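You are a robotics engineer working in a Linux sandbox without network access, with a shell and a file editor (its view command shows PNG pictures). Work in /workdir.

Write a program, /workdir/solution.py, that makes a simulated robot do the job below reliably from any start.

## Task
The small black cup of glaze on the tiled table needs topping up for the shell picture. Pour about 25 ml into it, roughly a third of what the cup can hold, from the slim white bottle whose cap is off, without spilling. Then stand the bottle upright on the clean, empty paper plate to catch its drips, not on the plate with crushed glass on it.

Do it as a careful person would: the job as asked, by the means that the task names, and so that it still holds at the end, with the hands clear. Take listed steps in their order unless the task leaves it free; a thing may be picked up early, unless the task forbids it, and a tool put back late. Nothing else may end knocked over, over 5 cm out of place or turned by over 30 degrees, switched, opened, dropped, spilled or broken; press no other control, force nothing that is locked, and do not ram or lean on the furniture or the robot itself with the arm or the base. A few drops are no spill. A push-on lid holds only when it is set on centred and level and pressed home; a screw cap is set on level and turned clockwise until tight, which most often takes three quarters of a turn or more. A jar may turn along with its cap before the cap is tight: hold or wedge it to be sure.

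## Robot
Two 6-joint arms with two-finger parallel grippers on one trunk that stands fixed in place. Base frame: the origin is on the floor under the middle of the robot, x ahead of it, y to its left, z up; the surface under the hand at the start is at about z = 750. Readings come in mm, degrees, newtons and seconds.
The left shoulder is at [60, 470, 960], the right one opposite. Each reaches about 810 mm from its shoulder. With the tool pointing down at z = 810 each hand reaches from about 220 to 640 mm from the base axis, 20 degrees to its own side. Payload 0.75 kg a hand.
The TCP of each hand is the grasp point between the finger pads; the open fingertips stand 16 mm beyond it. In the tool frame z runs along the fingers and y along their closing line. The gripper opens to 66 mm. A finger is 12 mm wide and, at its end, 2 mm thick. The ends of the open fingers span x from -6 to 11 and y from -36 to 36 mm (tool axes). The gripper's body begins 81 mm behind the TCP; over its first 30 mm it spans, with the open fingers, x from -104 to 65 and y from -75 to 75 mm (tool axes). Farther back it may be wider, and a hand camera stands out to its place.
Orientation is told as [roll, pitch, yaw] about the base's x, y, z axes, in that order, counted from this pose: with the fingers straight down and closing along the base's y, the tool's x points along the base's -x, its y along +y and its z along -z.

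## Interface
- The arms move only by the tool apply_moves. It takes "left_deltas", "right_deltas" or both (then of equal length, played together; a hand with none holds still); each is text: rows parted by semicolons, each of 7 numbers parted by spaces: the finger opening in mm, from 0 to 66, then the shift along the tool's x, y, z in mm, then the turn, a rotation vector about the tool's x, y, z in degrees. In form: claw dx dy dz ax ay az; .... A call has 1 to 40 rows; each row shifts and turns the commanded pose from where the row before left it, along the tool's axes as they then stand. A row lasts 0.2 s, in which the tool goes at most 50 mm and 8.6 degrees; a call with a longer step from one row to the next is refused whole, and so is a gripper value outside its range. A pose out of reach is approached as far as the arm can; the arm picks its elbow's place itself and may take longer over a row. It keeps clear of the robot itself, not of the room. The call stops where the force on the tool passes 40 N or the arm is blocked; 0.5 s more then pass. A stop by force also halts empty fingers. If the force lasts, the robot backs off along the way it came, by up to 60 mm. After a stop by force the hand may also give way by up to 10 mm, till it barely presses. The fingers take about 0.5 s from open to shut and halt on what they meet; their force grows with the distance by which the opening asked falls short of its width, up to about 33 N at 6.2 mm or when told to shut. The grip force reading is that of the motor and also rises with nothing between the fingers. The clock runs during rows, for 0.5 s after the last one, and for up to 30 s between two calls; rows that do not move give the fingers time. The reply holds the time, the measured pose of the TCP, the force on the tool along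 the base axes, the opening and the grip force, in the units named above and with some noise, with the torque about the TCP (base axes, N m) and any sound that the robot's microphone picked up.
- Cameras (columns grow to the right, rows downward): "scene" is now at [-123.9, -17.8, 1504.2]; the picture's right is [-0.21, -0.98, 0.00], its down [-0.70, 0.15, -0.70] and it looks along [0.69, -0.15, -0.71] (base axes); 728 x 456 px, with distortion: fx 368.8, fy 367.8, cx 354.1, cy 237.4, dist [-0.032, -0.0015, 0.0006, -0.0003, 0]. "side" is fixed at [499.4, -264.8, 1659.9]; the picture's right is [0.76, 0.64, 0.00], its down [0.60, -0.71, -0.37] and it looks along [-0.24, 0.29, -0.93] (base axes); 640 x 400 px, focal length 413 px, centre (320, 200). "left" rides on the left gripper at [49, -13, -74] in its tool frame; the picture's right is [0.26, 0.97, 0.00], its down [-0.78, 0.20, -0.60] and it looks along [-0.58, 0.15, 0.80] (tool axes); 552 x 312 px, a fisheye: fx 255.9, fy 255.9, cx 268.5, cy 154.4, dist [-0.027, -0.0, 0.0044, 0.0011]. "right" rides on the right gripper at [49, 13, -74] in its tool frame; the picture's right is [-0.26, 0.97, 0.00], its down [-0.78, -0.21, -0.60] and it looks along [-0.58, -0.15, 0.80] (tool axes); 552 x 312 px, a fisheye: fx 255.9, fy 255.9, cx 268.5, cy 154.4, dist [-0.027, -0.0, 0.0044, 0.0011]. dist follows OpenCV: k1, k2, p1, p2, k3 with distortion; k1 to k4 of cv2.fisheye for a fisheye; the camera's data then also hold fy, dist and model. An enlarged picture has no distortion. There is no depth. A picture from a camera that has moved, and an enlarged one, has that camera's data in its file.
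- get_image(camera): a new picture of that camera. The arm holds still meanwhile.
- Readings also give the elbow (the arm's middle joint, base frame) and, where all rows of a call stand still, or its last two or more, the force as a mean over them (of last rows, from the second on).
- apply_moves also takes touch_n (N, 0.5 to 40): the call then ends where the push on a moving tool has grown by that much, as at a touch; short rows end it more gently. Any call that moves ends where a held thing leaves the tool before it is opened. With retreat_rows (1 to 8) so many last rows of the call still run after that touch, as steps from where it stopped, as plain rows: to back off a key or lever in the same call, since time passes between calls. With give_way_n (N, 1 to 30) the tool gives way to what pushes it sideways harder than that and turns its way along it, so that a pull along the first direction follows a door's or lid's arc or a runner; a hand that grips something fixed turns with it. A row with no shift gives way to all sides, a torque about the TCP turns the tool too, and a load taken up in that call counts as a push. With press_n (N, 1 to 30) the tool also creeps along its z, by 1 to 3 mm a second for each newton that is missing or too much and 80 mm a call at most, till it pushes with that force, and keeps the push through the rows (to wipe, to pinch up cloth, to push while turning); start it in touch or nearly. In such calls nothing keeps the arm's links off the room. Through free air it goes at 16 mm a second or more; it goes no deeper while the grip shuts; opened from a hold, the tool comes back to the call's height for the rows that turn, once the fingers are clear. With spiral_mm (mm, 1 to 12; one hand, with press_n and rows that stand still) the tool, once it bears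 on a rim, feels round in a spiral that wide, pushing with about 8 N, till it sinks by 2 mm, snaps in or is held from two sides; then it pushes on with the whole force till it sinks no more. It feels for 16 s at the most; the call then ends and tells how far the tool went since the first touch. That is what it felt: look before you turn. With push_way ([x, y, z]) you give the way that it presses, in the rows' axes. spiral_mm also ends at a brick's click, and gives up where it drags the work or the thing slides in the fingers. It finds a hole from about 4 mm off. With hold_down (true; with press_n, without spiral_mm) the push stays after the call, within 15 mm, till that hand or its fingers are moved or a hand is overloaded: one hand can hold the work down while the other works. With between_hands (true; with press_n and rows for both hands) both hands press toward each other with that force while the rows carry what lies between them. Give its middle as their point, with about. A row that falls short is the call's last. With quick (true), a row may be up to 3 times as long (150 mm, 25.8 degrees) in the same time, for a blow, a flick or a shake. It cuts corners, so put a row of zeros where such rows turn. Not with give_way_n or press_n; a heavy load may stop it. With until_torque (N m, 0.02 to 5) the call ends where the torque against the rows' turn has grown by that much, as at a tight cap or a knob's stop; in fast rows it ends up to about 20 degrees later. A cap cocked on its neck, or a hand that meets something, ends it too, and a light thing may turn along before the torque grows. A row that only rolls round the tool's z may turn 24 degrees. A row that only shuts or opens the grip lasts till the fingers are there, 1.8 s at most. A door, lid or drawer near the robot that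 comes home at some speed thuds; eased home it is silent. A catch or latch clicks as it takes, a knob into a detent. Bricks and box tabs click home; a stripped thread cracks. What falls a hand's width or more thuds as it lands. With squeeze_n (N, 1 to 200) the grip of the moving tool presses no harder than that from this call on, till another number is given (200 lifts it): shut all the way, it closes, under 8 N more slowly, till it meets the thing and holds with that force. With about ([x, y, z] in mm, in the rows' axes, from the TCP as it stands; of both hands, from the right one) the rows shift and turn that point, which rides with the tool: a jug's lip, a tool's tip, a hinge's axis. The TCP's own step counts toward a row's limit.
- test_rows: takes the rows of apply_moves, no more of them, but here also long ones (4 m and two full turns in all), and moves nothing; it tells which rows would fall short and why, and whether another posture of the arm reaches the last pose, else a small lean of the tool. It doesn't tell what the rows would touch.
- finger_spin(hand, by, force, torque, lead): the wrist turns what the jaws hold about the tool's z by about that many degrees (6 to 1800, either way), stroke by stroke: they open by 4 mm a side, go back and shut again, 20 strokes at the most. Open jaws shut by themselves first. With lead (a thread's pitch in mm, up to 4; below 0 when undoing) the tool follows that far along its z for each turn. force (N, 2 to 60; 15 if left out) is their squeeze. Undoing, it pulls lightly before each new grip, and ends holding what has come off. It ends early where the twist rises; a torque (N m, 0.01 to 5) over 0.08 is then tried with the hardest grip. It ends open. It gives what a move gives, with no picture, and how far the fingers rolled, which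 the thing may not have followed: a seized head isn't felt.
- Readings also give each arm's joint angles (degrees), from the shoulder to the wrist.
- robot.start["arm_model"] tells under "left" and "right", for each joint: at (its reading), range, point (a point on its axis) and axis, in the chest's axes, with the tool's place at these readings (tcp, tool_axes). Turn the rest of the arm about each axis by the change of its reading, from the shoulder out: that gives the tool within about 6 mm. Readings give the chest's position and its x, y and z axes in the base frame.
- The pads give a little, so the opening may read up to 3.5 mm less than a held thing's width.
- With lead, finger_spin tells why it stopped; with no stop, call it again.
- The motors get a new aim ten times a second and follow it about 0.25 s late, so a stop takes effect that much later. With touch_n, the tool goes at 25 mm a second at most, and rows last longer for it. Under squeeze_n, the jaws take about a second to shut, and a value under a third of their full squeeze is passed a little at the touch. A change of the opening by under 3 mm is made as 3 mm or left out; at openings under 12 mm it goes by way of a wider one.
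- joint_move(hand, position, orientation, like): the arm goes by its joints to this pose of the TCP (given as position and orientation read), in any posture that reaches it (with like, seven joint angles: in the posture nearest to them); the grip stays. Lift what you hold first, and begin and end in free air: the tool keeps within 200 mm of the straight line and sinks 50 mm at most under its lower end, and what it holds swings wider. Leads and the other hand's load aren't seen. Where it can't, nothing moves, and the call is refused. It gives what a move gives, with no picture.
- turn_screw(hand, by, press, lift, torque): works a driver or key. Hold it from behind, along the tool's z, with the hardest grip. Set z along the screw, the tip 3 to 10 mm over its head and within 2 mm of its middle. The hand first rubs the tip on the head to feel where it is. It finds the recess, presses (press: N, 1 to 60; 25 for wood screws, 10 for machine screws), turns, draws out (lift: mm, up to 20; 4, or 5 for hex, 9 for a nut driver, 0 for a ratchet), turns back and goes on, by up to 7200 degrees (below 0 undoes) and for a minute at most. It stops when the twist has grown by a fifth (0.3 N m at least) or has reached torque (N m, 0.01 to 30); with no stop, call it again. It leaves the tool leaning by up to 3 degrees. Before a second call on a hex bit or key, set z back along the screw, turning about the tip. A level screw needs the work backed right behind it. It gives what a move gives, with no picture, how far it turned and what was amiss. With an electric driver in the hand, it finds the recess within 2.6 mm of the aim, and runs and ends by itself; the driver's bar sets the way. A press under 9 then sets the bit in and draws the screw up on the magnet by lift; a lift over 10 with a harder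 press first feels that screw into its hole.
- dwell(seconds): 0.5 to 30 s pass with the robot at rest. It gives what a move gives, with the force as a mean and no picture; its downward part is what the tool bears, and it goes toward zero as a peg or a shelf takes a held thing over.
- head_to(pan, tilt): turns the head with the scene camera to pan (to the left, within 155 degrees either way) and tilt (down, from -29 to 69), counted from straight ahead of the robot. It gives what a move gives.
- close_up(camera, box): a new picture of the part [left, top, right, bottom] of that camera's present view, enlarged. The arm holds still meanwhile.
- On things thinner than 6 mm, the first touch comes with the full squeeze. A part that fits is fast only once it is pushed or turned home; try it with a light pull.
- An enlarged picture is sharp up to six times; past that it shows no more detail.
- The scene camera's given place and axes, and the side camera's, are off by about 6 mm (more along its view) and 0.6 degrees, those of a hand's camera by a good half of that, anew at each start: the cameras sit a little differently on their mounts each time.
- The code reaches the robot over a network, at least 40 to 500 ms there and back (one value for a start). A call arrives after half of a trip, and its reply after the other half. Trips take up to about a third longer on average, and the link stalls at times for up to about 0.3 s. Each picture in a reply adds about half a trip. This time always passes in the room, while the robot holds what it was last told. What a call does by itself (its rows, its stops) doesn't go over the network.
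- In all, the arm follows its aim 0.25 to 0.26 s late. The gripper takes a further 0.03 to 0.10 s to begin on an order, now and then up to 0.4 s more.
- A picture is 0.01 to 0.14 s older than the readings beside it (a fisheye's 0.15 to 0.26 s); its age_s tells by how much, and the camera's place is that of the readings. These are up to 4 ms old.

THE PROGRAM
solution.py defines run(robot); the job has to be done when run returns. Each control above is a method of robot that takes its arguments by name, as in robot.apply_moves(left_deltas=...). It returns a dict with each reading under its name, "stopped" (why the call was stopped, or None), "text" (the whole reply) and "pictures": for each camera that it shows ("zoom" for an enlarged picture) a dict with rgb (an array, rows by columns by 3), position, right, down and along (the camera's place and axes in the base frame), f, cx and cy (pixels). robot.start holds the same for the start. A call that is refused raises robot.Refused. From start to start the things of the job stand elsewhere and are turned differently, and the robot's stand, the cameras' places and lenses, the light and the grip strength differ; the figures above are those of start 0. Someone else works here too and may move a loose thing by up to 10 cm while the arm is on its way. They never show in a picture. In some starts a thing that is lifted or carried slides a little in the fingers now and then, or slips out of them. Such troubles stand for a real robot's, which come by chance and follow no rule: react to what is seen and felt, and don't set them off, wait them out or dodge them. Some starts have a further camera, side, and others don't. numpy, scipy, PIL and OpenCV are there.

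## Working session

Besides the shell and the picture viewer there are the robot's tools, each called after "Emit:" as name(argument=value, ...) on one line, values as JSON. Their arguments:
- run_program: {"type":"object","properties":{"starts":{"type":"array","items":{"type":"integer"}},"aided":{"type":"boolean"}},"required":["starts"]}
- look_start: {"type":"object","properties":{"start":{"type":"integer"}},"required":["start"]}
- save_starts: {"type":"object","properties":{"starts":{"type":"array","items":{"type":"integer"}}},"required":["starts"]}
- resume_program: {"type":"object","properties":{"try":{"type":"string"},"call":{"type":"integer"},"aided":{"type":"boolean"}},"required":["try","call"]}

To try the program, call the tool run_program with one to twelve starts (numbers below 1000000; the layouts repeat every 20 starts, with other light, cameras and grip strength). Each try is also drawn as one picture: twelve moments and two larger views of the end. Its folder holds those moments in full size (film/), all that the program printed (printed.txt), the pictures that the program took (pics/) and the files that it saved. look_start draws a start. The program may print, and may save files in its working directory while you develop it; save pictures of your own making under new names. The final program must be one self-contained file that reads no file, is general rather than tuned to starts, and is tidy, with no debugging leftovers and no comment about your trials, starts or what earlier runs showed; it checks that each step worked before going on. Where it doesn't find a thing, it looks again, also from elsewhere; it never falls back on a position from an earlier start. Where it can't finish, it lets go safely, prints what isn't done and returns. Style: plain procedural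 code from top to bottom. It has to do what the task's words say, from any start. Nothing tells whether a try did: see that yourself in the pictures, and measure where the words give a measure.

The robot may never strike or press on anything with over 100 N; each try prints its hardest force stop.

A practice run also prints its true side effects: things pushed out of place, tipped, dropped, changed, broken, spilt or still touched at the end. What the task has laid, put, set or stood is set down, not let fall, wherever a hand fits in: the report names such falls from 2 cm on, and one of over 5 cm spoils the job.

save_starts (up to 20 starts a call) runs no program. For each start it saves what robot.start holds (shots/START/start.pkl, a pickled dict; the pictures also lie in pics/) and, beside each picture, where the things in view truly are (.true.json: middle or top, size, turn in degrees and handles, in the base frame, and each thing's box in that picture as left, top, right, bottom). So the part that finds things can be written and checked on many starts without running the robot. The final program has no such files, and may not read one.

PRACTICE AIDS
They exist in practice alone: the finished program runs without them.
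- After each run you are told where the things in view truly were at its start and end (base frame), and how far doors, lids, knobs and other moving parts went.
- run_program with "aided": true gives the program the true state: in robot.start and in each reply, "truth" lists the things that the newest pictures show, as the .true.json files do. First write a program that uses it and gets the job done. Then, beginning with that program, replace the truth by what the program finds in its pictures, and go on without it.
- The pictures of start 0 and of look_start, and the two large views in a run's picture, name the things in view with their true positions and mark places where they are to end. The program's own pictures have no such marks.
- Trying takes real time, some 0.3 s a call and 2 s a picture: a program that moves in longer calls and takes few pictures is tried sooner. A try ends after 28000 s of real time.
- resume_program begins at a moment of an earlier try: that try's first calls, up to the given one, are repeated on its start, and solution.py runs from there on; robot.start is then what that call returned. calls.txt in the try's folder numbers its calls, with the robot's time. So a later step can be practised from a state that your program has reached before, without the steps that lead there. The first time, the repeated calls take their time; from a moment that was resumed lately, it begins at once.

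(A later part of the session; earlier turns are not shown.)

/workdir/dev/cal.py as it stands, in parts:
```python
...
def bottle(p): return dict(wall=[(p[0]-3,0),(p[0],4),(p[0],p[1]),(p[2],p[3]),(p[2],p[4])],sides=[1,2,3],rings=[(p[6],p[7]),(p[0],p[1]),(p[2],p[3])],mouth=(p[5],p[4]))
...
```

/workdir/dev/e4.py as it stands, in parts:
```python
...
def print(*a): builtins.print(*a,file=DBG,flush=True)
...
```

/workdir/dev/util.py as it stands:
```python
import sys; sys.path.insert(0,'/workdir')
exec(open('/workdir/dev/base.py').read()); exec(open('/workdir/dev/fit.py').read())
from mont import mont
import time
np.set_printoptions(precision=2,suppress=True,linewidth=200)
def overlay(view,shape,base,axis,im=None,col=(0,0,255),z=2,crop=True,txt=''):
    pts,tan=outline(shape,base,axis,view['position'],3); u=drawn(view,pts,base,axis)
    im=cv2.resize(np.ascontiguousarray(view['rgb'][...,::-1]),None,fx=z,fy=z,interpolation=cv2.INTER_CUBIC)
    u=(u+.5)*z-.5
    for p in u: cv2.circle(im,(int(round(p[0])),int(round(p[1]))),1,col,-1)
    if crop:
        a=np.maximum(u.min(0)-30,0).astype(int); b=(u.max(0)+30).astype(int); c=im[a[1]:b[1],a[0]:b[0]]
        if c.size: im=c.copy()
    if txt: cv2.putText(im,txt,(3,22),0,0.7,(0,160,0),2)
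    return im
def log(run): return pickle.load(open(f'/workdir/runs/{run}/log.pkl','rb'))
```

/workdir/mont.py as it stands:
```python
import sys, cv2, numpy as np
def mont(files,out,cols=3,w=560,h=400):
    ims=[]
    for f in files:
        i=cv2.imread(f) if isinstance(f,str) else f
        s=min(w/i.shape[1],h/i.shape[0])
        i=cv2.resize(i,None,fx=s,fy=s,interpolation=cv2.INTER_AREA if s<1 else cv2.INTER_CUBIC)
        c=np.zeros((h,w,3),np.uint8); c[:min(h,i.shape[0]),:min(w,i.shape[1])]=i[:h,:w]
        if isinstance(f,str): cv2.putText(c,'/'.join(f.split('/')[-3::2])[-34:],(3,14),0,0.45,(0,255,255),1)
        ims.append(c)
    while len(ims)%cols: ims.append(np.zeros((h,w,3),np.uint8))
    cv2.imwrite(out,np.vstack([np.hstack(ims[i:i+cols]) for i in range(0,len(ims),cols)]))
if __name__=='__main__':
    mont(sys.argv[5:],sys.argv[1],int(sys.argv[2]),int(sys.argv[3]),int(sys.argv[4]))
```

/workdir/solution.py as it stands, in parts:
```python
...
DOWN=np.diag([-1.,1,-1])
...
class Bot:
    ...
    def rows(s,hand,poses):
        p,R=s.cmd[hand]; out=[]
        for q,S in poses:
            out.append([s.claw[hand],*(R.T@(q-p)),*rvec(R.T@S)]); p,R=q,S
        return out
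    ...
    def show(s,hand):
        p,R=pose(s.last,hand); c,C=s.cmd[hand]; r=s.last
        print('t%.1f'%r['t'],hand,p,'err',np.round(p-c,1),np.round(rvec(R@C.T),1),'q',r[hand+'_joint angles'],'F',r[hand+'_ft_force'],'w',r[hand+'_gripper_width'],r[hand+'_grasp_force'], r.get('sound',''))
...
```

```bash
cd /workdir && python - <<'E'
exec(open('/workdir/dev/util.py').read())
S=pickle.load(open('shots/0/start.pkl','rb'))
for h in('left','right'):
    m=S['arm_model'][h]
    print(h,{k:v for k,v in m.items() if k!='joints'} if isinstance(m,dict) else '')
    for j in (m['joints'] if 'joints' in m else []): print('  ',j)
print([k for k in S])
for st in range(12):
    L=log(f'005_start{st}')
    out=[]
    for n in('glaze bottle','black cup','clean paper plate'):
        c=np.array([e['truth'][n]['centre'] for e in L if n in e['truth'] and e['tag'] not in('lifted',)])
        out.append(np.abs(c-c[0]).max(0))
    pre=[e for e in L if e['tag']=='pre'][0]
    print(st,out,'t first pic',L[0]['read']['t'], 'lat', [l.split()[1] for l in open(f'runs/005_start{st}/calls.txt').read().splitlines()[4:8]])
E
```

```text
left {'at': [60.64, 18.34, 0.0, 66.02, 0.13, 96.21, 60.57], 'range': [[-175.0, 175.0], [-104.0, 70.0], [0.0, 0.0], [2.0, 178.0], [-175.0, 175.0], [-105.0, 126.0], [-175.0, 175.0]], 'point': [[60.0, 470.0, -48.1], [60.0, 470.0, 0.0], [60.0, 470.0, 0.0], [134.0, 338.5, 266.0], [231.6, 165.0, 285.7], [280.4, 78.3, 295.5], [279.7, 79.1, 190.7]], 'axis': [[0.0, 0.0, -1.0], [0.8715, 0.4903, 0.0], [0.0, 0.0, 0.0], [0.8715, 0.4903, 0.0], [-0.488, 0.8673, -0.0982], [0.8716, 0.4901, -0.0022], [0.0069, -0.0077, 0.9999]], 'slides': [False, False, False, False, False, False, False], 'tcp': [279.1, 79.8, 95.7], 'tool_axes': [[-1.0, 0.0005, 0.0061], [0.0006, 1.0, 0.0077], [-0.0061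, 0.0077, -1.0]]}
right {'at': [49.9, 5.02, 0.0, 80.15, 0.04, 95.4, 49.79], 'range': [[-175.0, 175.0], [-104.0, 70.0], [0.0, 0.0], [2.0, 178.0], [-175.0, 175.0], [-105.0, 126.0], [-175.0, 175.0]], 'point': [[60.0, -470.0, -48.0], [60.0, -470.0, 0.0], [60.0, -470.0, 0.0], [115.1, -404.5, 293.6], [243.5, -252.1, 310.5], [307.7, -175.9, 318.9], [307.0, -176.6, 214.1]], 'axis': [[0.0, 0.0, 1.0], [-0.7649, 0.6442, 0.0], [0.0, 0.0, 0.0], [-0.7649, 0.6442, 0.0], [0.6419, 0.7622, 0.0841], [-0.7649, 0.6441, 0.0008], [-0.0071, -0.0072, -0.9999]], 'slides': [False, False, False, False, False, False, False], 'tcp': [306.4, -177.3, 119.1], 'tool_axes': [[-1.0, -0.0011, 0.0063], [-0.0012, 1.0, -0.0072], [-0.0063, -0.0072, -1.0]]}
['stopped', 'text', 't', 'left_position', 'left_orientation', 'left_ft_force', 'left_ft_torque', 'left_gripper_width', 'left_grasp_force', 'left_joint angles', 'left_elbow', 'right_position', 'right_orientation', 'right_ft_force', 'right_ft_torque', 'right_gripper_width', 'right_grasp_force', 'right_joint angles', 'right_elbow', 'chest position', 'chest axes', 'head pan, tilt', 'pictures', 'arm_model']
0 [array([1., 2., 1.]), array([0., 0., 0.]), array([0., 0., 0.])] t first pic 13.5 lat ['13.7', '13.9', '14.1', '14.3']
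1 [array([2., 3., 1.]), array([0., 0., 0.]), array([0., 0., 0.])] t first pic 13.3 lat ['13.4', '13.6', '13.7', '13.9']
2 [array([1., 2., 1.]), array([0., 0., 0.]), array([0., 0., 0.])] t first pic 13.6 lat ['13.9', '14.3', '14.7', '15.0']
3 [array([2., 1., 1.]), array([0., 0., 0.]), array([0., 0., 0.])] t first pic 12.4 lat ['12.4', '12.5', '12.7', '12.8']
4 [array([1., 2., 0.]), array([0., 0., 0.]), array([0., 0., 0.])] t first pic 15.5 lat ['16.0', '16.8', '17.5', '18.2']
5 [array([0., 0., 1.]), array([0., 0., 0.]), array([0., 0., 0.])] t first pic 14.8 lat ['15.2', '15.9', '16.4', '17.1']
6 [array([0., 1., 1.]), array([0., 0., 0.]), array([0., 0., 0.])] t first pic 13.6 lat ['13.9', '14.6', '15.3', '15.9']
7 [array([1., 1., 1.]), array([0., 0., 0.]), array([0., 0., 0.])] t first pic 13.0 lat ['13.2', '13.6', '13.8', '14.2']
8 [array([0., 0., 1.]), array([0., 0., 0.]), array([0., 0., 0.])] t first pic 13.0 lat ['13.4', '14.0', '14.7', '15.3']
9 [array([1., 2., 1.]), array([0., 0., 0.]), array([0., 0., 0.])] t first pic 13.4 lat ['13.8', '14.4', '15.0', '15.6']
10 [array([0., 0., 0.]), array([0., 0., 0.]), array([0., 0., 0.])] t first pic 12.6 lat ['12.7', '12.8', '12.9', '13.0']
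11 [array([0., 0., 0.]), array([0., 0., 0.]), array([0., 0., 0.])] t first pic 13.9 lat ['14.4', '14.8', '15.2', '15.7']
```

```bash
cd /workdir && cat > dev/main.py <<'E'
"""Pour about 25 ml of glaze into the black cup, then stand the bottle on the clean paper plate.

Things are found by fitting their outlines to the pictures. The arm's readings are only a first
guess of where the hand is, so the grasp, the aim over the cup and the set-down are all steered by
what the cameras see, and the amount is read from the level of the glaze in the cup.
Lengths are in mm, angles in degrees, places in the base frame.
"""
import warnings
from types import SimpleNamespace

import cv2
import numpy as np
from scipy.spatial.transform import Rotation

WANTED_ML = 25
TABLE_Z = 750
UP = np.array([0., 0., 1.])
SHOULDER = {'left': np.array([60., 470., 960.]), 'right': np.array([60., -470., 960.])}
TOOL_DOWN = np.diag([-1., 1., -1.])
LEFT_CAMERA = np.array([49., -13., -74.])
UPPER_ARM, FOREARM, WRIST_TO_TCP, ELBOW_OFFSET_DEG, SHOULDER_LIMIT_DEG = 305.9, 300., 200., 11.3, 70.

# Round things: the wall as (radius, height) points, the wall pieces whose sides show as edges, and
# the circles that show as edges.
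BOTTLE = dict(name='open glaze bottle', wall=[(23, 0), (26.05, 4), (26.05, 104), (11, 116), (11, 130)],
              sides=[1, 2, 3], rings=[(25.8, 2.5), (26.05, 104), (11, 116)], mouth=(9.9, 130))
CUP = dict(name='black cup', wall=[(19.8, 0), (26.7, 40), (31.2, 41.5), (31.2, 44)],
           sides=[0], rings=[(19.6, 1.5), (31.2, 42.8)], mouth=(27.2, 44))
PLATE = dict(name='clean paper plate', wall=[(82, 0), (115, 16)], sides=[], rings=[], mouth=(115, 16))
CUP_FLOOR_RADIUS, CUP_TAPER = 19.2, 0.183
PLATE_FLOOR, PLATE_ROOM = 4, 52    # height of its floor; how far off its middle the bottle stands flat

GRIP_HEIGHT, GRIP_PITCH, POUR_PITCH = 86, 20, 25
GRIP_SWING = 12                    # the hand points this far off the arm's line, so the wrist stays bent
CARRY_Z = TABLE_Z + 205


class GiveUp(Exception):
    """The job cannot be finished."""


class Slipped(Exception):
    """The bottle has left the fingers."""


# ---------------------------------------------------------------- geometry

def unit(v):
    return v / np.linalg.norm(v, axis=-1, keepdims=True)


def rotation(vector):
    return Rotation.from_rotvec(np.asarray(vector, float), degrees=True).as_matrix()


def turn_vector(matrix):
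    return Rotation.from_matrix(matrix).as_rotvec(degrees=True)


def angle(a, b):
    return np.degrees(np.arctan2(np.linalg.norm(np.cross(a, b)), a @ b))


def align(a, b, share=1.):
    """The smallest rotation that turns direction a toward direction b."""
    return rotation(unit(np.cross(a, b) + 1e-12) * angle(a, b) * share)


def tool_frame(heading, pitch, roll=0.):
    """Tool axes for fingers that point along a heading and pitch down from the level."""
    return rotation([0, 0, heading]) @ rotation([0, pitch - 90, 0]) @ TOOL_DOWN @ rotation([0, 0, roll])


def bearing(hand, point):
    x, y, _ = point - SHOULDER[hand]
    return np.degrees(np.arctan2(y, x))


def arm_angles(hand, position, frame):
    """Shoulder tilt and forearm tilt from the vertical for a pose, or None if it is too far."""
    wrist = position - WRIST_TO_TCP * frame[:, 2] - SHOULDER[hand]
    span = np.linalg.norm(wrist)
    if span > UPPER_ARM + FOREARM - 4:
        return None
    at_shoulder = np.degrees(np.arccos((UPPER_ARM**2 + span**2 - FOREARM**2) / (2 * UPPER_ARM * span)))
    at_wrist = np.degrees(np.arccos((FOREARM**2 + span**2 - UPPER_ARM**2) / (2 * FOREARM * span)))
    return angle(UP, wrist) - at_shoulder - ELBOW_OFFSET_DEG, angle(UP, wrist) + at_wrist


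def in_reach(hand, position, frame):
    angles = arm_angles(hand, position, frame)
    return angles is not None and angles[0] < SHOULDER_LIMIT_DEG - 1.5


# ---------------------------------------------------------------- fitting outlines to pictures

def project(view, points):
    local = (points - view['position']) @ np.array([view['right'], view['down'], view['along']]).T
    x, y = local[..., 0] / local[..., 2], local[..., 1] / local[..., 2]
    k = view.get('dist')
    if view.get('model') == 'fisheye':
        off_axis = np.hypot(local[..., 0], local[..., 1]) + 1e-9
        t = np.arctan2(off_axis, local[..., 2])
        t = t * (1 + k[0] * t**2 + k[1] * t**4 + k[2] * t**6 + k[3] * t**8)
        x, y = local[..., 0] * t / off_axis, local[..., 1] * t / off_axis
    elif k is not None:
        r2 = x * x + y * y
        gain = 1 + k[0] * r2 + k[1] * r2**2 + k[4] * r2**3
        x, y = (x * gain + 2 * k[2] * x * y + k[3] * (r2 + 2 * x * x),
                y * gain + 2 * k[3] * x * y + k[2] * (r2 + 2 * y * y))
    return np.stack([view['f'] * x + view['cx'], view.get('fy', view['f']) * y + view['cy']], -1)


def pixels_per_mm(view, point):
    return view['f'] / np.linalg.norm(point - view['position'])


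def facing(view, base, axis):
    """A round thing's own axes, as rows: x toward the camera, z along its axis."""
    to_eye = view['position'] - base
    x = unit(to_eye - axis * np.sum(to_eye * axis, -1, keepdims=True))
    return np.stack([x, np.cross(axis, x), axis + 0 * x], -2)


def pixels(view, points, base, axis):
    """Where points given in a thing's own axes show in the picture."""
    return project(view, base[..., None, :] + points @ facing(view, base, axis))


def circle(radius, height, count):
    a = (np.arange(count) + 0.5) * 2 * np.pi / count
    return np.c_[radius * np.cos(a), radius * np.sin(a), height + 0 * a], np.c_[-np.sin(a), np.cos(a), 0 * a]


def outline(view, shape, base, axis, gap):
    """Points and tangents, in the thing's own axes, of those of its edges that the camera sees."""
    eye = facing(view, base, axis) @ (view['position'] - base)
    wall = np.array(shape['wall'], float)
    pieces = []
    for i in shape['sides']:
        (r0, h0), (r1, h1) = wall[i:i + 2]
        c = (r0 + (r1 - r0) * (eye[2] - h0) / (h1 - h0)) / eye[0]
        if abs(c) < 0.9:
            count = max(2, int(np.hypot(r1 - r0, h1 - h0) / gap))
            t = (np.arange(count)[:, None] + 0.5) / count
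            for side in (-1, 1):
                a, b = [np.array([r * c, side * r * np.sqrt(1 - c * c), h]) for r, h in wall[i:i + 2]]
                pieces.append((a + t * (b - a), unit(b - a) + 0 * t))
    top = shape['mouth'] if eye[2] > wall[-1, 1] else wall[-1]
    pieces += [circle(r, h, int(2 * np.pi * r / gap)) for r, h in [*shape['rings'], top]]
    points, tangents = map(np.vstack, zip(*pieces))
    rays = points[:, None] + unit(eye - points)[:, None] * np.arange(2., 80, 2)[:, None]
    hidden = np.hypot(rays[..., 0], rays[..., 1]) < np.interp(rays[..., 2], wall[:, 1], wall[:, 0], 0, 0) - 0.3
    return points[~hidden.any(1)], tangents[~hidden.any(1)]


def edge_pixels(view, points, tangents, base, axis):
    """Pixels of edge points and the edges' normals there."""
    at = pixels(view, points, base, axis)
    along = unit(pixels(view, points + 0.2 * tangents, base, axis) - at)
    return at, along[..., ::-1] * [1, -1]


def tones(view):
    """The picture with its colour differences smoothed and strengthened."""
    image = view['rgb'].astype(np.float32)
    grey = image.mean(2, keepdims=True)
    return grey + 1.5 * cv2.GaussianBlur(image - grey, (0, 0), 1.0)


def sample(image, at):
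    values = cv2.remap(image, at.reshape(len(at), -1, 2).astype(np.float32), None, cv2.INTER_LINEAR,
                       borderMode=cv2.BORDER_REPLICATE)
    return values.reshape(at.shape[:-1] + image.shape[2:])


def edge_maps(view, scale):
    """For twelve directions, how cleanly an edge runs that way at each pixel, whatever its contrast."""
    image = cv2.resize(tones(view), None, fx=scale, fy=scale, interpolation=cv2.INTER_AREA)
    image = cv2.GaussianBlur(image, (0, 0), 0.7)
    gx, gy = cv2.Scharr(image, -1, 1, 0) / 32, cv2.Scharr(image, -1, 0, 1) / 32
    strength = np.sqrt((gx * gx + gy * gy).mean(2))
    noise = max(0.3, 1.2 * np.percentile(strength, 30))
    y, x = np.mgrid[-4:5, -4:5]
    maps = []
    for a in np.arange(12) * np.pi / 12:
        c, s = float(np.cos(a)), float(np.sin(a))
        stroke = np.exp(-(x * c + y * s)**2 / 0.5 - (y * c - x * s)**2 / 8)
        stroke /= stroke.sum()
        across = np.sqrt((cv2.filter2D(gx * c + gy * s, -1, stroke)**2).mean(2))
        maps.append((across / (cv2.filter2D(strength, -1, stroke) + noise))**3)
    return maps


def match(view, maps, scale, slack, edges, bases, axes):
    """How well the edges match the picture, within slack pixels, for each of many places."""
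    disc = cv2.getStructuringElement(cv2.MORPH_ELLIPSE, (2 * slack + 1, 2 * slack + 1))
    maps = np.array([cv2.GaussianBlur(cv2.dilate(m, disc), (0, 0), 0.3 + 0.4 * slack) for m in maps])
    scores = []
    for i in range(0, len(bases), 4000):
        at, normals = edge_pixels(view, *edges, bases[i:i + 4000], axes[i:i + 4000])
        way = np.round(np.arctan2(normals[..., 1], normals[..., 0]) * 12 / np.pi).astype(int) % 12
        x, y = np.floor((at + 0.5) * scale).astype(int).transpose(2, 0, 1)
        shown = (x >= 0) & (x < maps.shape[2]) & (y >= 0) & (y < maps.shape[1])
        scores.append(np.where(shown, maps[way, y * shown, x * shown], 0.15).mean(1))
    return np.concatenate(scores)


def search(view, shape, base, axis, shift, lean):
    """The best matching place within shift and lean of a guess, found from coarse to fine."""
    random = np.random.default_rng(0)
    half = shape['wall'][-1][1] / 2
    middles, axes = (base + half * axis)[None], axis[None]
    scale = min(1, 0.9 / pixels_per_mm(view, middles[0]))
    maps, edges = edge_maps(view, scale), outline(view, shape, base, axis, 5)
    tries = 30000 if np.max(shift) > 15 else 5000
    for slack, spread, count in ((2, 1, tries), (1, 0.2, tries // 3), (0, 0.07, tries // 4), (0, 0.03, tries // 6)):
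        parent = random.integers(len(middles), size=count)
        steps = random.uniform(-spread, spread, (2, count, 3))
        middles = np.vstack([middles, middles[parent] + steps[0] * shift])
        axes = np.vstack([axes, unit(axes[parent] + steps[1] * np.radians(lean))])
        best = np.argsort(-match(view, maps, scale, slack, edges, middles - half * axes, axes))[:40]
        middles, axes = middles[best], axes[best]
    return middles[0] - half * axes[0], axes[0]


def nearest_edges(image, at, normals, reach):
    """For each pixel, the distance along its normal to a nearby edge, and a weight for that edge."""
    offsets = np.arange(-reach - 1, reach + 1.01, 0.5)
    tangents = normals[:, ::-1] * [1, -1]
    profiles = sample(image, at[:, None, None] + offsets[:, None, None] * normals[:, None, None]
                      + np.arange(-3., 4)[:, None] * tangents[:, None, None]).mean(2)
    slope = np.sqrt(((profiles[:, 2:] - profiles[:, :-2])**2).mean(2))
    inner, offsets = slope[:, 1:-1], offsets[2:-2]
    peaks = (inner >= slope[:, 2:]) & (inner > slope[:, :-2])
    best = (peaks * inner / (inner + 2.5) * np.exp(-0.5 * (offsets / reach)**2)).argmax(1)
    before, peak, after = (slope[np.arange(len(at)), best + i] for i in range(3))
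    distance = offsets[best] + np.clip(0.25 * (before - after) / (before - 2 * peak + after - 1e-6), -0.25, 0.25)
    shown = (at > 2).all(1) & (at < np.array(image.shape[1::-1]) - 3).all(1)
    return distance, peaks.any(1) * shown * peak**2 / (peak**2 + 1.5**2)


def refine(view, shape, base, axis):
    """Pull a nearly right outline onto the picture's edges; quality is the share of it that fits."""
    half = shape['wall'][-1][1] / 2
    middle, sideways = base + half * axis, facing(view, base, axis)[:2]
    image = cv2.GaussianBlur(tones(view), (0, 0), 0.8)

    def placed(change):
        leaned = unit(axis + 0.1 * change[3:] @ sideways)
        return middle + 15 * change[:3] - half * leaned, leaned

    change = np.zeros(5)
    for reach in np.array([2.5, 2, 1.5, 1.2, 1, 1, 1]) * pixels_per_mm(view, middle):
        points, tangents = outline(view, shape, *placed(change), 2)
        at, normals = edge_pixels(view, points, tangents, *placed(change))
        distance, weight = nearest_edges(image, at, normals, max(2, round(reach)))
        slopes = np.stack([np.sum((pixels(view, points, *placed(change + 1e-3 * e)) - at) * normals, 1) * 1e3
                           for e in np.eye(5)], 1)
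        step = np.zeros(5)
        for _ in range(6):
            trust = weight / (1 + ((distance - slopes @ step) / max(0.5, 0.25 * reach))**2)**2
            step = np.linalg.solve(slopes.T @ (slopes * trust[:, None]) + np.eye(5),
                                   slopes.T @ (trust * distance) - change)
        change = change + step
    base, axis = placed(change)
    return SimpleNamespace(view=view, base=base, axis=axis, quality=trust.mean())


def fit(view, shape, base, axis, shift, lean):
    return refine(view, shape, *search(view, shape, base, axis, np.asarray(shift, float), lean))


def brightness(seen, points):
    grey = cv2.GaussianBlur(seen.view['rgb'].astype(np.float32).mean(2), (0, 0), 1.0)
    return sample(grey, pixels(seen.view, points, seen.base, seen.axis))


def looks_right(shape, seen):
    """A black inside for the cup, an open mouth on a white shoulder for the bottle, a bare floor for the plate."""
    table = np.percentile(seen.view['rgb'], 70)
    if shape is CUP:
        wall = circle(26.3, 40, 36)[0]
        return seen.quality > 0.25 and np.median(brightness(seen, wall[wall[:, 0] < -8])) < 0.25 * table
    if shape is BOTTLE:
        shoulder = np.median(brightness(seen, circle(20, 109, 36)[0]))
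        mouth = brightness(seen, circle(6, 130, 12)[0]).min()
        return seen.quality > 0.2 and shoulder > 0.7 * table and mouth < 0.6 * shoulder
    floor = brightness(seen, np.vstack([circle(r, PLATE_FLOOR, r)[0] for r in range(4, 76, 4)]))
    specks = np.mean(abs(floor / np.median(floor) - 1) > 0.2)
    return seen.quality > 0.15 and np.median(floor) > 0.7 * table and specks < 0.02


def glaze_ml(cup):
    """The glaze in the cup, from where its surface meets the black wall; None if that doesn't show."""
    grey = np.log(cv2.GaussianBlur(cup.view['rgb'].astype(np.float32).mean(2), (0, 0), 0.9) + 8)
    eye = facing(cup.view, cup.base, cup.axis) @ (cup.view['position'] - cup.base)
    rim_radius, rim_height = CUP['mouth']
    radii, steps = CUP_FLOOR_RADIUS + CUP_TAPER * np.arange(2, rim_height - 3, 0.1), []
    for radius in radii:
        height = (radius - CUP_FLOOR_RADIUS) / CUP_TAPER
        points = circle(radius, height, 120)[0]
        through_rim = points + (eye - points) * (rim_height - height) / (eye[2] - height)
        points = points[(np.hypot(*through_rim.T[:2]) < rim_radius - 1.5) & (points[:, 0] < -0.4 * radius)]
        if len(points) < 10:
            steps.append(0)
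            continue
        inside, outside = (sample(grey, pixels(cup.view, points * [s, s, 1], cup.base, cup.axis)) for s in (0.965, 1.035))
        steps.append(np.mean(np.clip(inside - outside, 0, 1.5)))
    steps = np.array(steps)
    if steps.max() < 0.25:
        return None
    weights = np.maximum(steps - 0.7 * steps.max(), 0) * (abs(np.arange(len(steps)) - steps.argmax()) < 20)
    radius = weights @ radii / weights.sum()
    return np.pi / (3 * CUP_TAPER) * (radius**3 - CUP_FLOOR_RADIUS**3) / 1000


# ---------------------------------------------------------------- moving

def reading(bot, hand):
    turn = Rotation.from_euler('xyz', bot.reply[hand + '_orientation'], degrees=True).as_matrix()
    return np.array(bot.reply[hand + '_position'], float), turn @ TOOL_DOWN


def move(bot, hand, position, frame, mm=25, deg=6, rest=1, **options):
    """Command a pose, swinging round the shoulder in rows of at most mm and deg; False if it was stopped."""
    start, start_frame = bot.command[hand]
    swing = bearing(hand, position) - bearing(hand, start)
    back = rotation([0, 0, -swing])
    shift = back @ (position - SHOULDER[hand]) - (start - SHOULDER[hand])
    turn = turn_vector(start_frame.T @ back @ frame)
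    count = int(max(np.linalg.norm(position - start) * 1.15 / mm, (np.linalg.norm(turn) + abs(swing)) / deg)) + 1
    rows, (here, axes) = [], bot.command[hand]
    for t in [*np.arange(1, count + 1) / count, *[1] * rest]:
        swung = rotation([0, 0, t * swing])
        there = SHOULDER[hand] + swung @ (start - SHOULDER[hand] + t * shift)
        turned = swung @ start_frame @ rotation(t * turn)
        row = [bot.opening[hand], *axes.T @ (there - here), *turn_vector(axes.T @ turned)]
        rows.append(' '.join(f'{value:.3f}' for value in row))
        here, axes = there, turned
    for i in range(0, len(rows), 40):
        bot.reply = bot.robot.apply_moves(**{hand + '_deltas': ';'.join(rows[i:i + 40])}, **options)
        if bot.reply['stopped']:
            break
    bot.command[hand] = reading(bot, hand) if bot.reply['stopped'] else (position, frame)
    bot.views.pop(hand, None)
    if bot.grip and bot.reply['right_gripper_width'] < 35:
        raise Slipped
    return not bot.reply['stopped']


def travel(bot, hand, position, frame, **options):
    """A move through free air, tried once more if it is stopped."""
    for _ in range(2):
        if move(bot, hand, np.asarray(position, float), frame, **options):
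            return
    raise GiveUp(f"the {hand} arm was stopped ({bot.reply['stopped']})")


def steer(bot, position, frame, **options):
    """Bring the right hand's readings to a pose, allowing for how far the soft arm trails its command."""
    (now, now_frame), (command, command_frame) = reading(bot, 'right'), bot.command['right']
    trail = np.clip(command - now, [-8, -8, 0], [8, 8, 14])
    travel(bot, 'right', position + trail, command_frame @ now_frame.T @ frame, **options)


def level_frame(point, pitch=GRIP_PITCH):
    return tool_frame(bearing('right', point) + GRIP_SWING, pitch)


def park_left(bot):
    travel(bot, 'left', [330, 450, 1060], tool_frame(-20, 90), mm=40)


def point_right_forward(bot):
    """Take the right hand to the side and turn it from pointing down to level, with the wrist unrolled."""
    travel(bot, 'right', [330, -400, 1060], tool_frame(0, 90), mm=40)
    position, frame = np.array([420., -470., 1030.]), tool_frame(0, 5)
    shoulder, forearm = arm_angles('right', position, frame)
    with warnings.catch_warnings():
        warnings.simplefilter('ignore')
        orientation = Rotation.from_matrix(frame @ TOOL_DOWN).as_euler('xyz', degrees=True)
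    bot.reply = bot.robot.joint_move(hand='right', position=position.tolist(), orientation=orientation.tolist(),
                                     like=[0., float(shoulder), 0., float(forearm - shoulder), 0., float(95 - forearm), 0.])
    if bot.reply['stopped']:
        raise GiveUp(f"the right arm was stopped ({bot.reply['stopped']})")
    bot.command['right'] = position, frame


def withdraw_right(bot):
    """Lift the right hand and swing it out of the head camera's view of the table, any bottle upright."""
    pitch = grip_pitch(bot) if bot.grip else GRIP_PITCH
    position = bot.command['right'][0]
    for point in (np.r_[position[:2], max(position[2], CARRY_Z + 15)], np.array([450., -440., CARRY_Z + 15])):
        travel(bot, 'right', point, level_frame(point, pitch))


def back_off(bot):
    """Open the fingers and draw them back from around the bottle."""
    bot.grip, bot.opening['right'] = None, 66
    position, frame = bot.command['right']
    travel(bot, 'right', position, frame, rest=3)
    travel(bot, 'right', position - 70 * frame[:, 2] + 25 * UP, frame, mm=10)
    withdraw_right(bot)


def post_left_camera(bot, point):
    """Hold the left hand's camera as near and as steeply over a point as that arm reaches."""
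    heading = bearing('left', point) - 8
    for elevation in (54, 50, 46, 42, 38):
        for distance in range(340, 640, 30):
            frame = tool_frame(heading, elevation + 14)
            position = point - distance * tool_frame(heading, elevation)[:, 2] - frame @ LEFT_CAMERA
            if in_reach('left', position + 15 * UP, frame):
                travel(bot, 'left', position + 15 * UP, frame, mm=35)
                travel(bot, 'left', position, frame, rest=3)
                return True
    return False


# ---------------------------------------------------------------- finding things

def picture(bot, camera):
    bot.views[camera] = bot.robot.get_image(camera=camera)['pictures'][camera]
    return bot.views[camera]


def enlarge(bot, camera, point, radius):
    """An enlarged picture of what lies within radius of a point, or None if that is out of view."""
    whole = bot.views.get(camera) or picture(bot, camera)
    middle, half = project(whole, point), radius * pixels_per_mm(whole, point)
    size = whole['rgb'].shape[1::-1]
    low, high = np.clip(middle - half, 0, size), np.clip(middle + half, 0, size)
    if min(high - low) < 0.7 * half:
        return None
    reply = bot.robot.close_up(camera=camera, box=[int(v) for v in (*low, *high)])
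    return dict(reply['pictures']['zoom'], t=reply['t'])


def turn_head(bot, pan, tilt):
    bot.robot.head_to(pan=pan, tilt=tilt)
    bot.views.pop('scene', None)


def confirm(bot, camera, shape, spot):
    """The place of a thing that stands on the table near a spot, or None if it isn't there."""
    half = shape['wall'][-1][1] / 2
    view = enlarge(bot, camera, spot + half * UP, 190 if shape is PLATE else 150)
    if view is None:
        return None
    seen = fit(view, shape, spot, UP, [20, 20, 8] if camera == 'scene' else [35, 35, 35], 3 if camera == 'scene' else 7)
    if not looks_right(shape, seen) or angle(seen.axis, UP) > 12:
        return None
    middle = seen.base + half * seen.axis
    if camera == 'scene':
        ray = middle - view['position']
        middle = middle + ray * (TABLE_Z + half - middle[2]) / ray[2]
    return np.r_[middle[:2], TABLE_Z]


def scan(bot, camera, shape):
    """Look over the table within the arms' reach for a thing, and check the likeliest spots closely."""
    likely = []
    for y in (-240, 240):
        middle = np.array([500., y, TABLE_Z])
        view = enlarge(bot, camera, middle + 30 * UP, 360)
        if view is None:
            continue
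        scale = min(1, 0.8 / pixels_per_mm(view, middle))
        spots = middle + np.mgrid[-260:260:3., -270:270:3., 0:1].reshape(3, -1).T
        scores = match(view, edge_maps(view, scale), scale, 1, outline(view, shape, middle, UP, 6), spots, UP + 0 * spots)
        for _ in range(3):
            best = scores.argmax()
            likely.append((scores[best], spots[best]))
            scores[np.linalg.norm(spots - spots[best], axis=1) < 35] = 0
    for _, spot in sorted(likely, key=lambda pair: -pair[0])[:4]:
        place = confirm(bot, camera, shape, spot)
        if place is not None:
            return place
    return None


def find(bot, shape):
    """Where a thing stands now: seen by the head as it is, with the view cleared, turned, or by the left hand."""
    place = scan(bot, 'scene', shape)
    if place is not None:
        return place
    park_left(bot)
    withdraw_right(bot)
    for pan, tilt in ((-18, 48), (18, 48), (0, 52)):
        turn_head(bot, pan, tilt)
        place = scan(bot, 'scene', shape)
        if place is not None:
            return place
    for y in (-120, 120):
        post_left_camera(bot, np.array([480., y, TABLE_Z + 120]))
        place = scan(bot, 'left', shape)
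        park_left(bot)
        if place is not None:
            return place
    raise GiveUp(f"the {shape['name']} is not to be seen standing on the table")


# ---------------------------------------------------------------- the bottle in the hand

def note_grip(bot, base, axis):
    """Measure with the hand's camera how the bottle sits in the fingers, from a guess in the tool's axes."""
    position, frame = reading(bot, 'right')
    seen = fit(picture(bot, 'right'), BOTTLE, position + frame @ base, frame @ axis, 14, 12)
    if seen.quality > 0.25:
        base, axis = frame.T @ (seen.base - position), frame.T @ seen.axis
    bot.grip = SimpleNamespace(base=base * [1, 0, 1], axis=unit(axis * [1, 0, 1]))


def check_grip(bot):
    note_grip(bot, bot.grip.base, bot.grip.axis)


def grip_pitch(bot):
    """The hand's pitch at which the held bottle is upright."""
    return np.degrees(np.arctan2(-bot.grip.axis[2], -bot.grip.axis[0]))


def held_bottle(bot):
    """The held bottle's waist (its axis at grip height) and axis: the readings, put right by what was seen."""
    position, frame = reading(bot, 'right')
    waist = position + frame @ (bot.grip.base + GRIP_HEIGHT * bot.grip.axis)
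    return waist + bot.error_shift, bot.error_turn @ frame @ bot.grip.axis


def hand_pose(bot, waist, frame):
    """The readings at which the bottle's waist and the tool's axes are truly as given."""
    frame = bot.error_turn.T @ frame
    return waist - bot.error_shift - frame @ (bot.grip.base + GRIP_HEIGHT * bot.grip.axis), frame


def sight_bottle(bot, things, place, doubt, trust_axis):
    """Correct held_bottle by where the pictures show the bottle next to the thing at place; False if none does."""
    waist, axis = held_bottle(bot)
    weights, shifts, axes = [np.eye(3) / doubt**2], [np.zeros(3)], []
    for camera, thing in things.items():
        level = align(thing.axis, UP) if camera == 'left' else np.eye(3)
        guess = thing.base + level.T @ (waist - GRIP_HEIGHT * axis - place)
        seen = fit(thing.view, BOTTLE, guess, level.T @ axis, doubt, doubt / 4 + 2)
        if seen.quality < 0.2:
            continue
        seen_waist = seen.base + GRIP_HEIGHT * seen.axis
        ray = unit(seen_waist - thing.view['position'])
        depth_doubt = np.linalg.norm(seen_waist - thing.view['position']) / 80
        weights.append((np.eye(3) - np.outer(ray, ray)) / 1.5**2 + np.outer(ray, ray) / depth_doubt**2)
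        shifts.append(place + level @ (seen_waist - thing.base) - waist)
        axes.append(level @ seen.axis)
    if not axes:
        return False
    bot.error_shift = bot.error_shift + np.linalg.solve(sum(weights), sum(w @ s for w, s in zip(weights, shifts)))
    bot.error_turn = align(axis, unit(sum(axes)), trust_axis) @ bot.error_turn
    return True


# ---------------------------------------------------------------- picking up

def reach_for(bot, place):
    """Bring the open fingers round the bottle, steered by the hand's camera; None if it isn't there."""
    frame = level_frame(place)
    behind = place + GRIP_HEIGHT * UP - 90 * frame[:, 2]
    travel(bot, 'right', np.r_[behind[:2], CARRY_Z + 10], frame)
    travel(bot, 'right', behind + 25 * UP, frame, mm=15)
    base, axis, doubt = place, UP, 45
    for gap in (60, 45, 30, -4, -4):
        seen = fit(picture(bot, 'right'), BOTTLE, base, axis, doubt, doubt / 5 + 2)
        if seen.quality < 0.25:
            return None
        base, axis, doubt = seen.base, seen.axis, 12
        position, now = reading(bot, 'right')
        upright = align(UP, axis) @ frame
        goal = base + GRIP_HEIGHT * axis - gap * upright[:, 2]
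        if gap < 0 and np.all(abs(now.T @ (goal - position)) < [8, 4, 4]):
            break
        steer(bot, goal, upright, mm=10, rest=2)
    position, now = reading(bot, 'right')
    return now.T @ (base - position), now.T @ axis


def pick_up(bot):
    for _ in range(4):
        in_fingers = reach_for(bot, find(bot, BOTTLE))
        if in_fingers:
            bot.opening['right'] = 0
            travel(bot, 'right', *bot.command['right'], rest=3, squeeze_n=200)
            if bot.reply['right_gripper_width'] > 42:
                note_grip(bot, *in_fingers)
                bot.picked_at = position, frame = bot.command['right']
                bot.error_shift, bot.error_turn = np.zeros(3), np.eye(3)
                travel(bot, 'right', np.r_[position[:2], CARRY_Z], frame, mm=12)
                check_grip(bot)
                return
        back_off(bot)
    raise GiveUp('the bottle could not be gripped')


# ---------------------------------------------------------------- pouring

def pour_pose(bot, cup, heading, tilt):
    """Waist and tool axes that hold the lip over the cup at a tilt, with the bottle's foot clear of the table."""
    level, in_tool, t = tool_frame(heading, POUR_PITCH), bot.grip.axis, np.radians(tilt)
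    roll = np.arccos(np.clip((np.cos(t) - level[2, 2] * in_tool[2]) / (level[2, 0] * in_tool[0]), -1, 1))
    frame = tool_frame(heading, POUR_PITCH, -np.degrees(roll))
    radius, length = BOTTLE['mouth']
    to_lip = (length - GRIP_HEIGHT) * np.sin(t) + radius * np.cos(t)
    foot_clearance = np.interp(tilt, [40, 50], [75, 34])
    height = max(90, foot_clearance + GRIP_HEIGHT * np.cos(t) + 26 * np.sin(t))
    return cup - (to_lip + 3) * unit(frame @ in_tool * [1, 1, 0]) + height * UP, frame


def pour_heading(bot, cup):
    """A heading that turns the bottle's mouth toward the head, so that the hand doesn't hide the cup."""
    for swing in (40, 30, 20, GRIP_SWING):
        heading = bearing('right', cup) + max(GRIP_SWING, min(swing, 80 - bearing('right', cup)))
        waist, frame = pour_pose(bot, cup, heading, 85)
        if in_reach('right', waist + 25 * unit((waist - SHOULDER['right']) * [1, 1, 0]), frame):
            return heading
    raise GiveUp('the cup is out of reach')


def watch_cup(bot, cup, earlier):
    """The cup as each camera sees it now, sought near where that camera saw it earlier."""
    cups = {}
    for camera, before in earlier.items():
        base, axis = (before.base, before.axis) if before else (cup, UP)
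        view = enlarge(bot, camera, base + 70 * UP, 150 if camera == 'scene' else 125)
        if view is None:
            continue
        seen = fit(view, CUP, base, axis, *((6, 1) if before else (20, 2) if camera == 'scene' else (50, 7)))
        if looks_right(CUP, seen):
            cups[camera] = seen
    return cups


def poured_ml(bot, cups):
    """What has been added to the cup, as the mean over the cameras that show its level."""
    levels = [level for level in map(glaze_ml, cups.values()) if level is not None]
    if not levels:
        return None
    if bot.first_ml is None:
        bot.first_ml = np.mean(levels)
    bot.poured = np.mean(levels) - bot.first_ml
    return bot.poured


def tilt_until_it_flows(bot, cup, heading, cups):
    """Tilt in steps, keeping the lip over the cup; the tilt at which the level rises, or None if the view is lost."""
    tilt, doubt, start = 40, 45, bot.poured
    waist, frame = pour_pose(bot, cup, heading, tilt)
    travel(bot, 'right', np.r_[waist[:2], CARRY_Z], tool_frame(heading, grip_pitch(bot)), mm=20)
    travel(bot, 'right', waist + 20 * UP, frame, deg=4)
    check_grip(bot)
    for _ in range(50):
        now = watch_cup(bot, cup, cups)
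        if not now or not sight_bottle(bot, now, cup, doubt, 1 if tilt < 55 else 0):
            return None
        cups.update(now)
        doubt = 10
        if poured_ml(bot, now) is None:
            return None
        if bot.poured > start + 1.5:
            return tilt
        off_aim = np.linalg.norm((held_bottle(bot)[0] - pour_pose(bot, cup, heading, tilt)[0])[:2])
        if off_aim < 9:
            tilt += np.clip((90 - tilt) / 7, 1.5, 6)
        if tilt > 102:
            raise GiveUp('no glaze comes out of the bottle')
        steer(bot, *hand_pose(bot, *pour_pose(bot, cup, heading, tilt)), mm=8, deg=2)
    return None


def let_flow(bot, cup, heading, cups, tilt):
    """Keep up a thin stream until the cup has nearly gained the wanted amount; returns the last tilt."""
    camera = next(name for name, seen in cups.items() if glaze_ml(seen) is not None)
    seen, history, tilted_at = cups[camera], [], -np.inf
    for _ in range(150):
        view = enlarge(bot, camera, seen.base + 30 * UP, 150 if camera == 'scene' else 70)
        seen = refine(view, CUP, seen.base, seen.axis)
        if not looks_right(CUP, seen) or poured_ml(bot, {camera: seen}) is None:
            break
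        now = view['t']
        earlier = [(t, ml) for t, ml in history if t < now - 1]
        cycle = now - history[-1][0] if history else 0
        history.append((now, bot.poured))
        if not earlier:
            continue
        rate = max(0, (bot.poured - earlier[-1][1]) / (now - earlier[-1][0]))
        missing = WANTED_ML - bot.poured - rate * (0.7 + min(cycle, 1))
        if missing <= 0 or tilt > 102:
            break
        if rate < np.interp(missing, [2, 12], [0.6, 1.6]) and now > tilted_at + 1:
            before = hand_pose(bot, *pour_pose(bot, cup, heading, tilt))
            tilt += np.interp(tilt, [60, 80], [2, 0.8])
            after = hand_pose(bot, *pour_pose(bot, cup, heading, tilt))
            position, frame = bot.command['right']
            travel(bot, 'right', position + after[0] - before[0], frame @ before[1].T @ after[1], rest=0)
            tilted_at = bot.reply['t']
    return tilt


def stop_pouring(bot):
    """Roll the bottle back a little, raise it, and only then bring it upright."""
    position, frame = bot.command['right']
    tilt = angle(held_bottle(bot)[1], UP)
    if tilt > 45:
        frame = frame @ rotation([0, 0, 14])
        travel(bot, 'right', position + 28 * UP, frame, mm=20, deg=7, rest=3)
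    position = np.r_[position[:2], CARRY_Z + 10]
    travel(bot, 'right', position, frame, mm=15, rest=0)
    travel(bot, 'right', position, tool_frame(np.degrees(np.arctan2(frame[1, 2], frame[0, 2])), grip_pitch(bot)), deg=5)
    check_grip(bot)


def pour(bot):
    for _ in range(5):
        cup = find(bot, CUP)
        heading = pour_heading(bot, cup)
        cameras = ['left', 'scene'] if post_left_camera(bot, cup + CUP['mouth'][1] * UP) else ['scene']
        cups = watch_cup(bot, cup, dict.fromkeys(cameras))
        if poured_ml(bot, cups) is not None and bot.poured < WANTED_ML - 3:
            tilt = tilt_until_it_flows(bot, cup, heading, cups)
            if tilt is not None:
                let_flow(bot, cup, heading, cups, tilt)
            stop_pouring(bot)
            poured_ml(bot, watch_cup(bot, cup, cups))
        park_left(bot)
        if bot.poured >= WANTED_ML - 3:
            return
        withdraw_right(bot)
    raise GiveUp('the level in the cup could not be brought up')


# ---------------------------------------------------------------- setting down

def lower_until_it_stands(bot):
    """Lower the bottle in short steps until the hand no longer follows, then take the push off."""
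    for _ in range(16):
        position, frame = bot.command['right']
        height = reading(bot, 'right')[0][2]
        move(bot, 'right', position - 6 * UP, frame, mm=3, rest=2, touch_n=20)
        if height - reading(bot, 'right')[0][2] < 2:
            return True
    return False


def spot_on(bot, plate):
    """The waist's place for the bottle to stand on the plate: its middle, or as near to it as the arm reaches."""
    inward = unit((SHOULDER['right'] - plate) * [1, 1, 0])
    for offset in range(0, PLATE_ROOM + 1, 2):
        waist = plate + offset * inward + (PLATE_FLOOR + GRIP_HEIGHT) * UP
        if in_reach('right', *hand_pose(bot, waist, level_frame(waist, grip_pitch(bot)))):
            return waist
    return None


def hover_over(bot, plate):
    """Bring the bottle upright to just above the plate, steered by the head's camera; False if the plate is gone."""
    bot.error_shift, bot.error_turn = np.zeros(3), np.eye(3)
    doubt = 45
    for height in (CARRY_Z - TABLE_Z - GRIP_HEIGHT - 15, 55, 30, 18):
        waist = spot_on(bot, plate)
        if waist is None:
            waist = plate + PLATE_ROOM * unit((SHOULDER['right'] - plate) * [1, 1, 0]) + (PLATE_FLOOR + GRIP_HEIGHT) * UP
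        steer(bot, *hand_pose(bot, waist + height * UP, level_frame(waist, grip_pitch(bot))), mm=20, deg=4)
        if height > 55:
            continue
        check_grip(bot)
        view = enlarge(bot, 'scene', plate + 50 * UP, 190)
        seen = fit(view, PLATE, plate, UP, [14, 14, 6], 1)
        if seen.quality < 0.1:
            return False
        ray = seen.base - view['position']
        seen.base = seen.base + ray * (TABLE_Z - seen.base[2]) / ray[2]
        if sight_bottle(bot, {'scene': seen}, plate, doubt, 0.7):
            doubt = 12
    return True


def stand_on_plate(bot):
    for _ in range(4):
        plate = find(bot, PLATE)
        if hover_over(bot, plate) and lower_until_it_stands(bot):
            back_off(bot)
            return plate
        withdraw_right(bot)
    raise GiveUp('the bottle could not be set down on the plate')


def put_back(bot):
    """Stand a bottle that is still held where it was taken from."""
    stop_pouring(bot)
    position, frame = bot.picked_at
    frame = tool_frame(np.degrees(np.arctan2(frame[1, 2], frame[0, 2])), grip_pitch(bot))
    travel(bot, 'right', np.r_[position[:2], CARRY_Z], frame)
    travel(bot, 'right', position + 20 * UP, frame, mm=12)
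    lower_until_it_stands(bot)
    back_off(bot)


# ---------------------------------------------------------------- the job

def do_job(bot):
    turn_head(bot, 0, 52)
    park_left(bot)
    point_right_forward(bot)
    for _ in range(4):
        try:
            pick_up(bot)
            if bot.poured < WANTED_ML - 3:
                pour(bot)
            plate = stand_on_plate(bot)
        except Slipped:
            print('The bottle slipped out of the fingers.')
            back_off(bot)
            park_left(bot)
            continue
        if np.linalg.norm(find(bot, BOTTLE) - plate) < PLATE_ROOM + 10:
            return
    raise GiveUp('the bottle did not stay in the fingers or on the plate')


def run(robot):
    bot = SimpleNamespace(robot=robot, reply=robot.start, opening={'left': 66, 'right': 66}, views={},
                          grip=None, picked_at=None, error_shift=np.zeros(3), error_turn=np.eye(3),
                          first_ml=None, poured=0.)
    bot.command = {hand: reading(bot, hand) for hand in SHOULDER}
    try:
        do_job(bot)
        print(f'Poured about {bot.poured:.0f} ml into the cup; the bottle stands on the clean plate.')
    except (GiveUp, robot.Refused) as reason:
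        print(f'Not finished: {reason}. About {bot.poured:.0f} of {WANTED_ML} ml are poured, '
              'and the bottle is not known to stand on the plate.')
        try:
            if bot.grip:
                put_back(bot)
        except (GiveUp, Slipped, robot.Refused):
            print('The bottle could not be put back.')
E
cat > dev/wrap.py <<'E'


# ======================= development logging only =======================
import pickle, time, traceback
np.set_printoptions(precision=1, suppress=True, linewidth=200)
DBG = open('dbg.txt', 'w'); LOG = []; ST = SimpleNamespace(truth={}, t=0, bot=None, cur=None)
def dbg(*a): print('%6.1f' % ST.t, *a, file=DBG, flush=True)
def true(n):
    t = ST.truth.get(n)
    return None if t is None else (np.array(t['centre']), t['tilt'], t.get('foot_top_z'))
class Spy:
    def __init__(s, r): s._r = r; s.start = r.start; s.Refused = r.Refused
    def __getattr__(s, name):
        f = getattr(s._r, name)
        def call(**kw):
            r = f(**kw); ST.t = r.get('t', ST.t)
            if r.get('pictures'):
                ST.truth = {t['name']: t for t in r.get('truth', [])}
                for k, c in r['pictures'].items():
                    ST.cur = dict(c=c, cam=kw.get('camera'), tag='%.0f' % ST.t, t=ST.t, truth=ST.truth, fits=[], where=[x.name for x in traceback.extract_stack()[-6:-1]],
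                                  read={k: v for k, v in r.items() if k not in ('pictures', 'truth', 'text')})
                    LOG.append(ST.cur)
            if r.get('stopped'): dbg('STOP', r['stopped'])
            if 'sound' in r.get('text', '').lower() or 'heard' in r.get('text', '').lower(): dbg('SOUND', [l for l in r['text'].split('\n') if 'sound' in l.lower() or 'heard' in l.lower()])
            return r
        return call
def wrap(name, after):
    f = globals()[name]
    def g(*a, **k):
        t0 = time.process_time(); out = f(*a, **k); after(out, time.process_time() - t0, *a, **k); return out
    globals()[name] = g
def enter(name):
    f = globals()[name]
    def g(*a, **k):
        dbg('>>', name, *[x['name'] if isinstance(x, dict) and 'name' in x else '' for x in a[1:]]); return f(*a, **k)
    globals()[name] = g
TN = {BOTTLE['name']: 'glaze bottle', CUP['name']: 'black cup', PLATE['name']: 'clean paper plate'}
def a_move(out, dt, bot, hand, *a, **k):
    p, R = reading(bot, hand); c, C = bot.command[hand]; r = bot.reply
    dbg('  move', hand, p, 'lag', c - p, turn_vector(C @ R.T), 'q', np.array(r[hand + '_joint angles']), 'F', np.array(r[hand + '_ft_force']), 'w', r[hand + '_gripper_width'], r[hand + '_grasp_force'])
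def a_refine(out, dt, view, shape, *a):
    for e in LOG[::-1][:4]:
        if e['c']['rgb'] is view['rgb']:
            e['fits'].append((shape['name'], out.base, out.axis, out.quality)); t = e['truth'].get(TN[shape['name']])
            mid = out.base + out.axis * shape['wall'][-1][1] / 2
            dbg('  fit #%d' % [x is e for x in LOG].index(True), e['cam'], shape['name'].split()[-1], 'q %.2f' % out.quality, mid, 'tilt %.1f' % angle(out.axis, UP),
                *(('err', mid - t['centre'], 'true tilt', t['tilt']) if t else ()))
def a_sight(out, dt, bot, things, place, *a):
    w, ax = held_bottle(bot); t = true('glaze bottle'); ref = true('black cup' if 'left' in things or np.linalg.norm(w - place) < 0 else 'clean paper plate')
    near = min([true(n) for n in ('black cup', 'clean paper plate') if true(n)], key=lambda x: np.linalg.norm(x[0] - place), default=None)
    rel = w + (65.5 - GRIP_HEIGHT) * ax - place
    dbg('  SIGHT', out, 'shift', bot.error_shift, 'turn', turn_vector(bot.error_turn), 'rel', rel, 'tilt %.1f' % angle(ax, UP), 'lip', w + 44 * ax - place,
        *(('relerr', rel - (t[0] - np.r_[near[0][:2], 750]), 'true tilt', t[1], 'foot', t[2][0]) if t and near else ()), 'cpu %.1f' % dt)
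wrap('move', a_move); wrap('refine', a_refine); wrap('sight_bottle', a_sight)
wrap('glaze_ml', lambda out, dt, cup: dbg('  ml', out if out is None else round(out, 2), 'cpu %.2f' % dt))
wrap('looks_right', lambda out, dt, shape, seen: None if out else dbg('  LOOKS WRONG', shape['name']))
wrap('note_grip', lambda out, dt, bot, *a: dbg('  GRIP', bot.grip.base + GRIP_HEIGHT * bot.grip.axis, 'pitch %.1f' % grip_pitch(bot)))
wrap('lower_until_it_stands', lambda out, dt, bot: (picture(bot, 'scene'), dbg('  DOWN', out, true('glaze bottle'), true('clean paper plate'))))
for n in 'find pick_up reach_for back_off withdraw_right pour tilt_until_it_flows let_flow stop_pouring stand_on_plate hover_over lower_until_it_stands put_back'.split(): enter(n)
_run = run
def run(robot):
    try: _run(Spy(robot))
    finally:
        for e in LOG:
            e['c'] = dict(e['c']); e['c']['jpg'] = cv2.imencode('.png', e['c'].pop('rgb'), [cv2.IMWRITE_PNG_COMPRESSION, 1])[1]
        pickle.dump(LOG, open('log.pkl', 'wb'))
E
cat dev/main.py dev/wrap.py > solution.py && python -c "import ast;ast.parse(open('solution.py').read())" && df -h /workdir | tail -1
```

```text
/dev/vda        252G  1.9G   80G   3% /
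```

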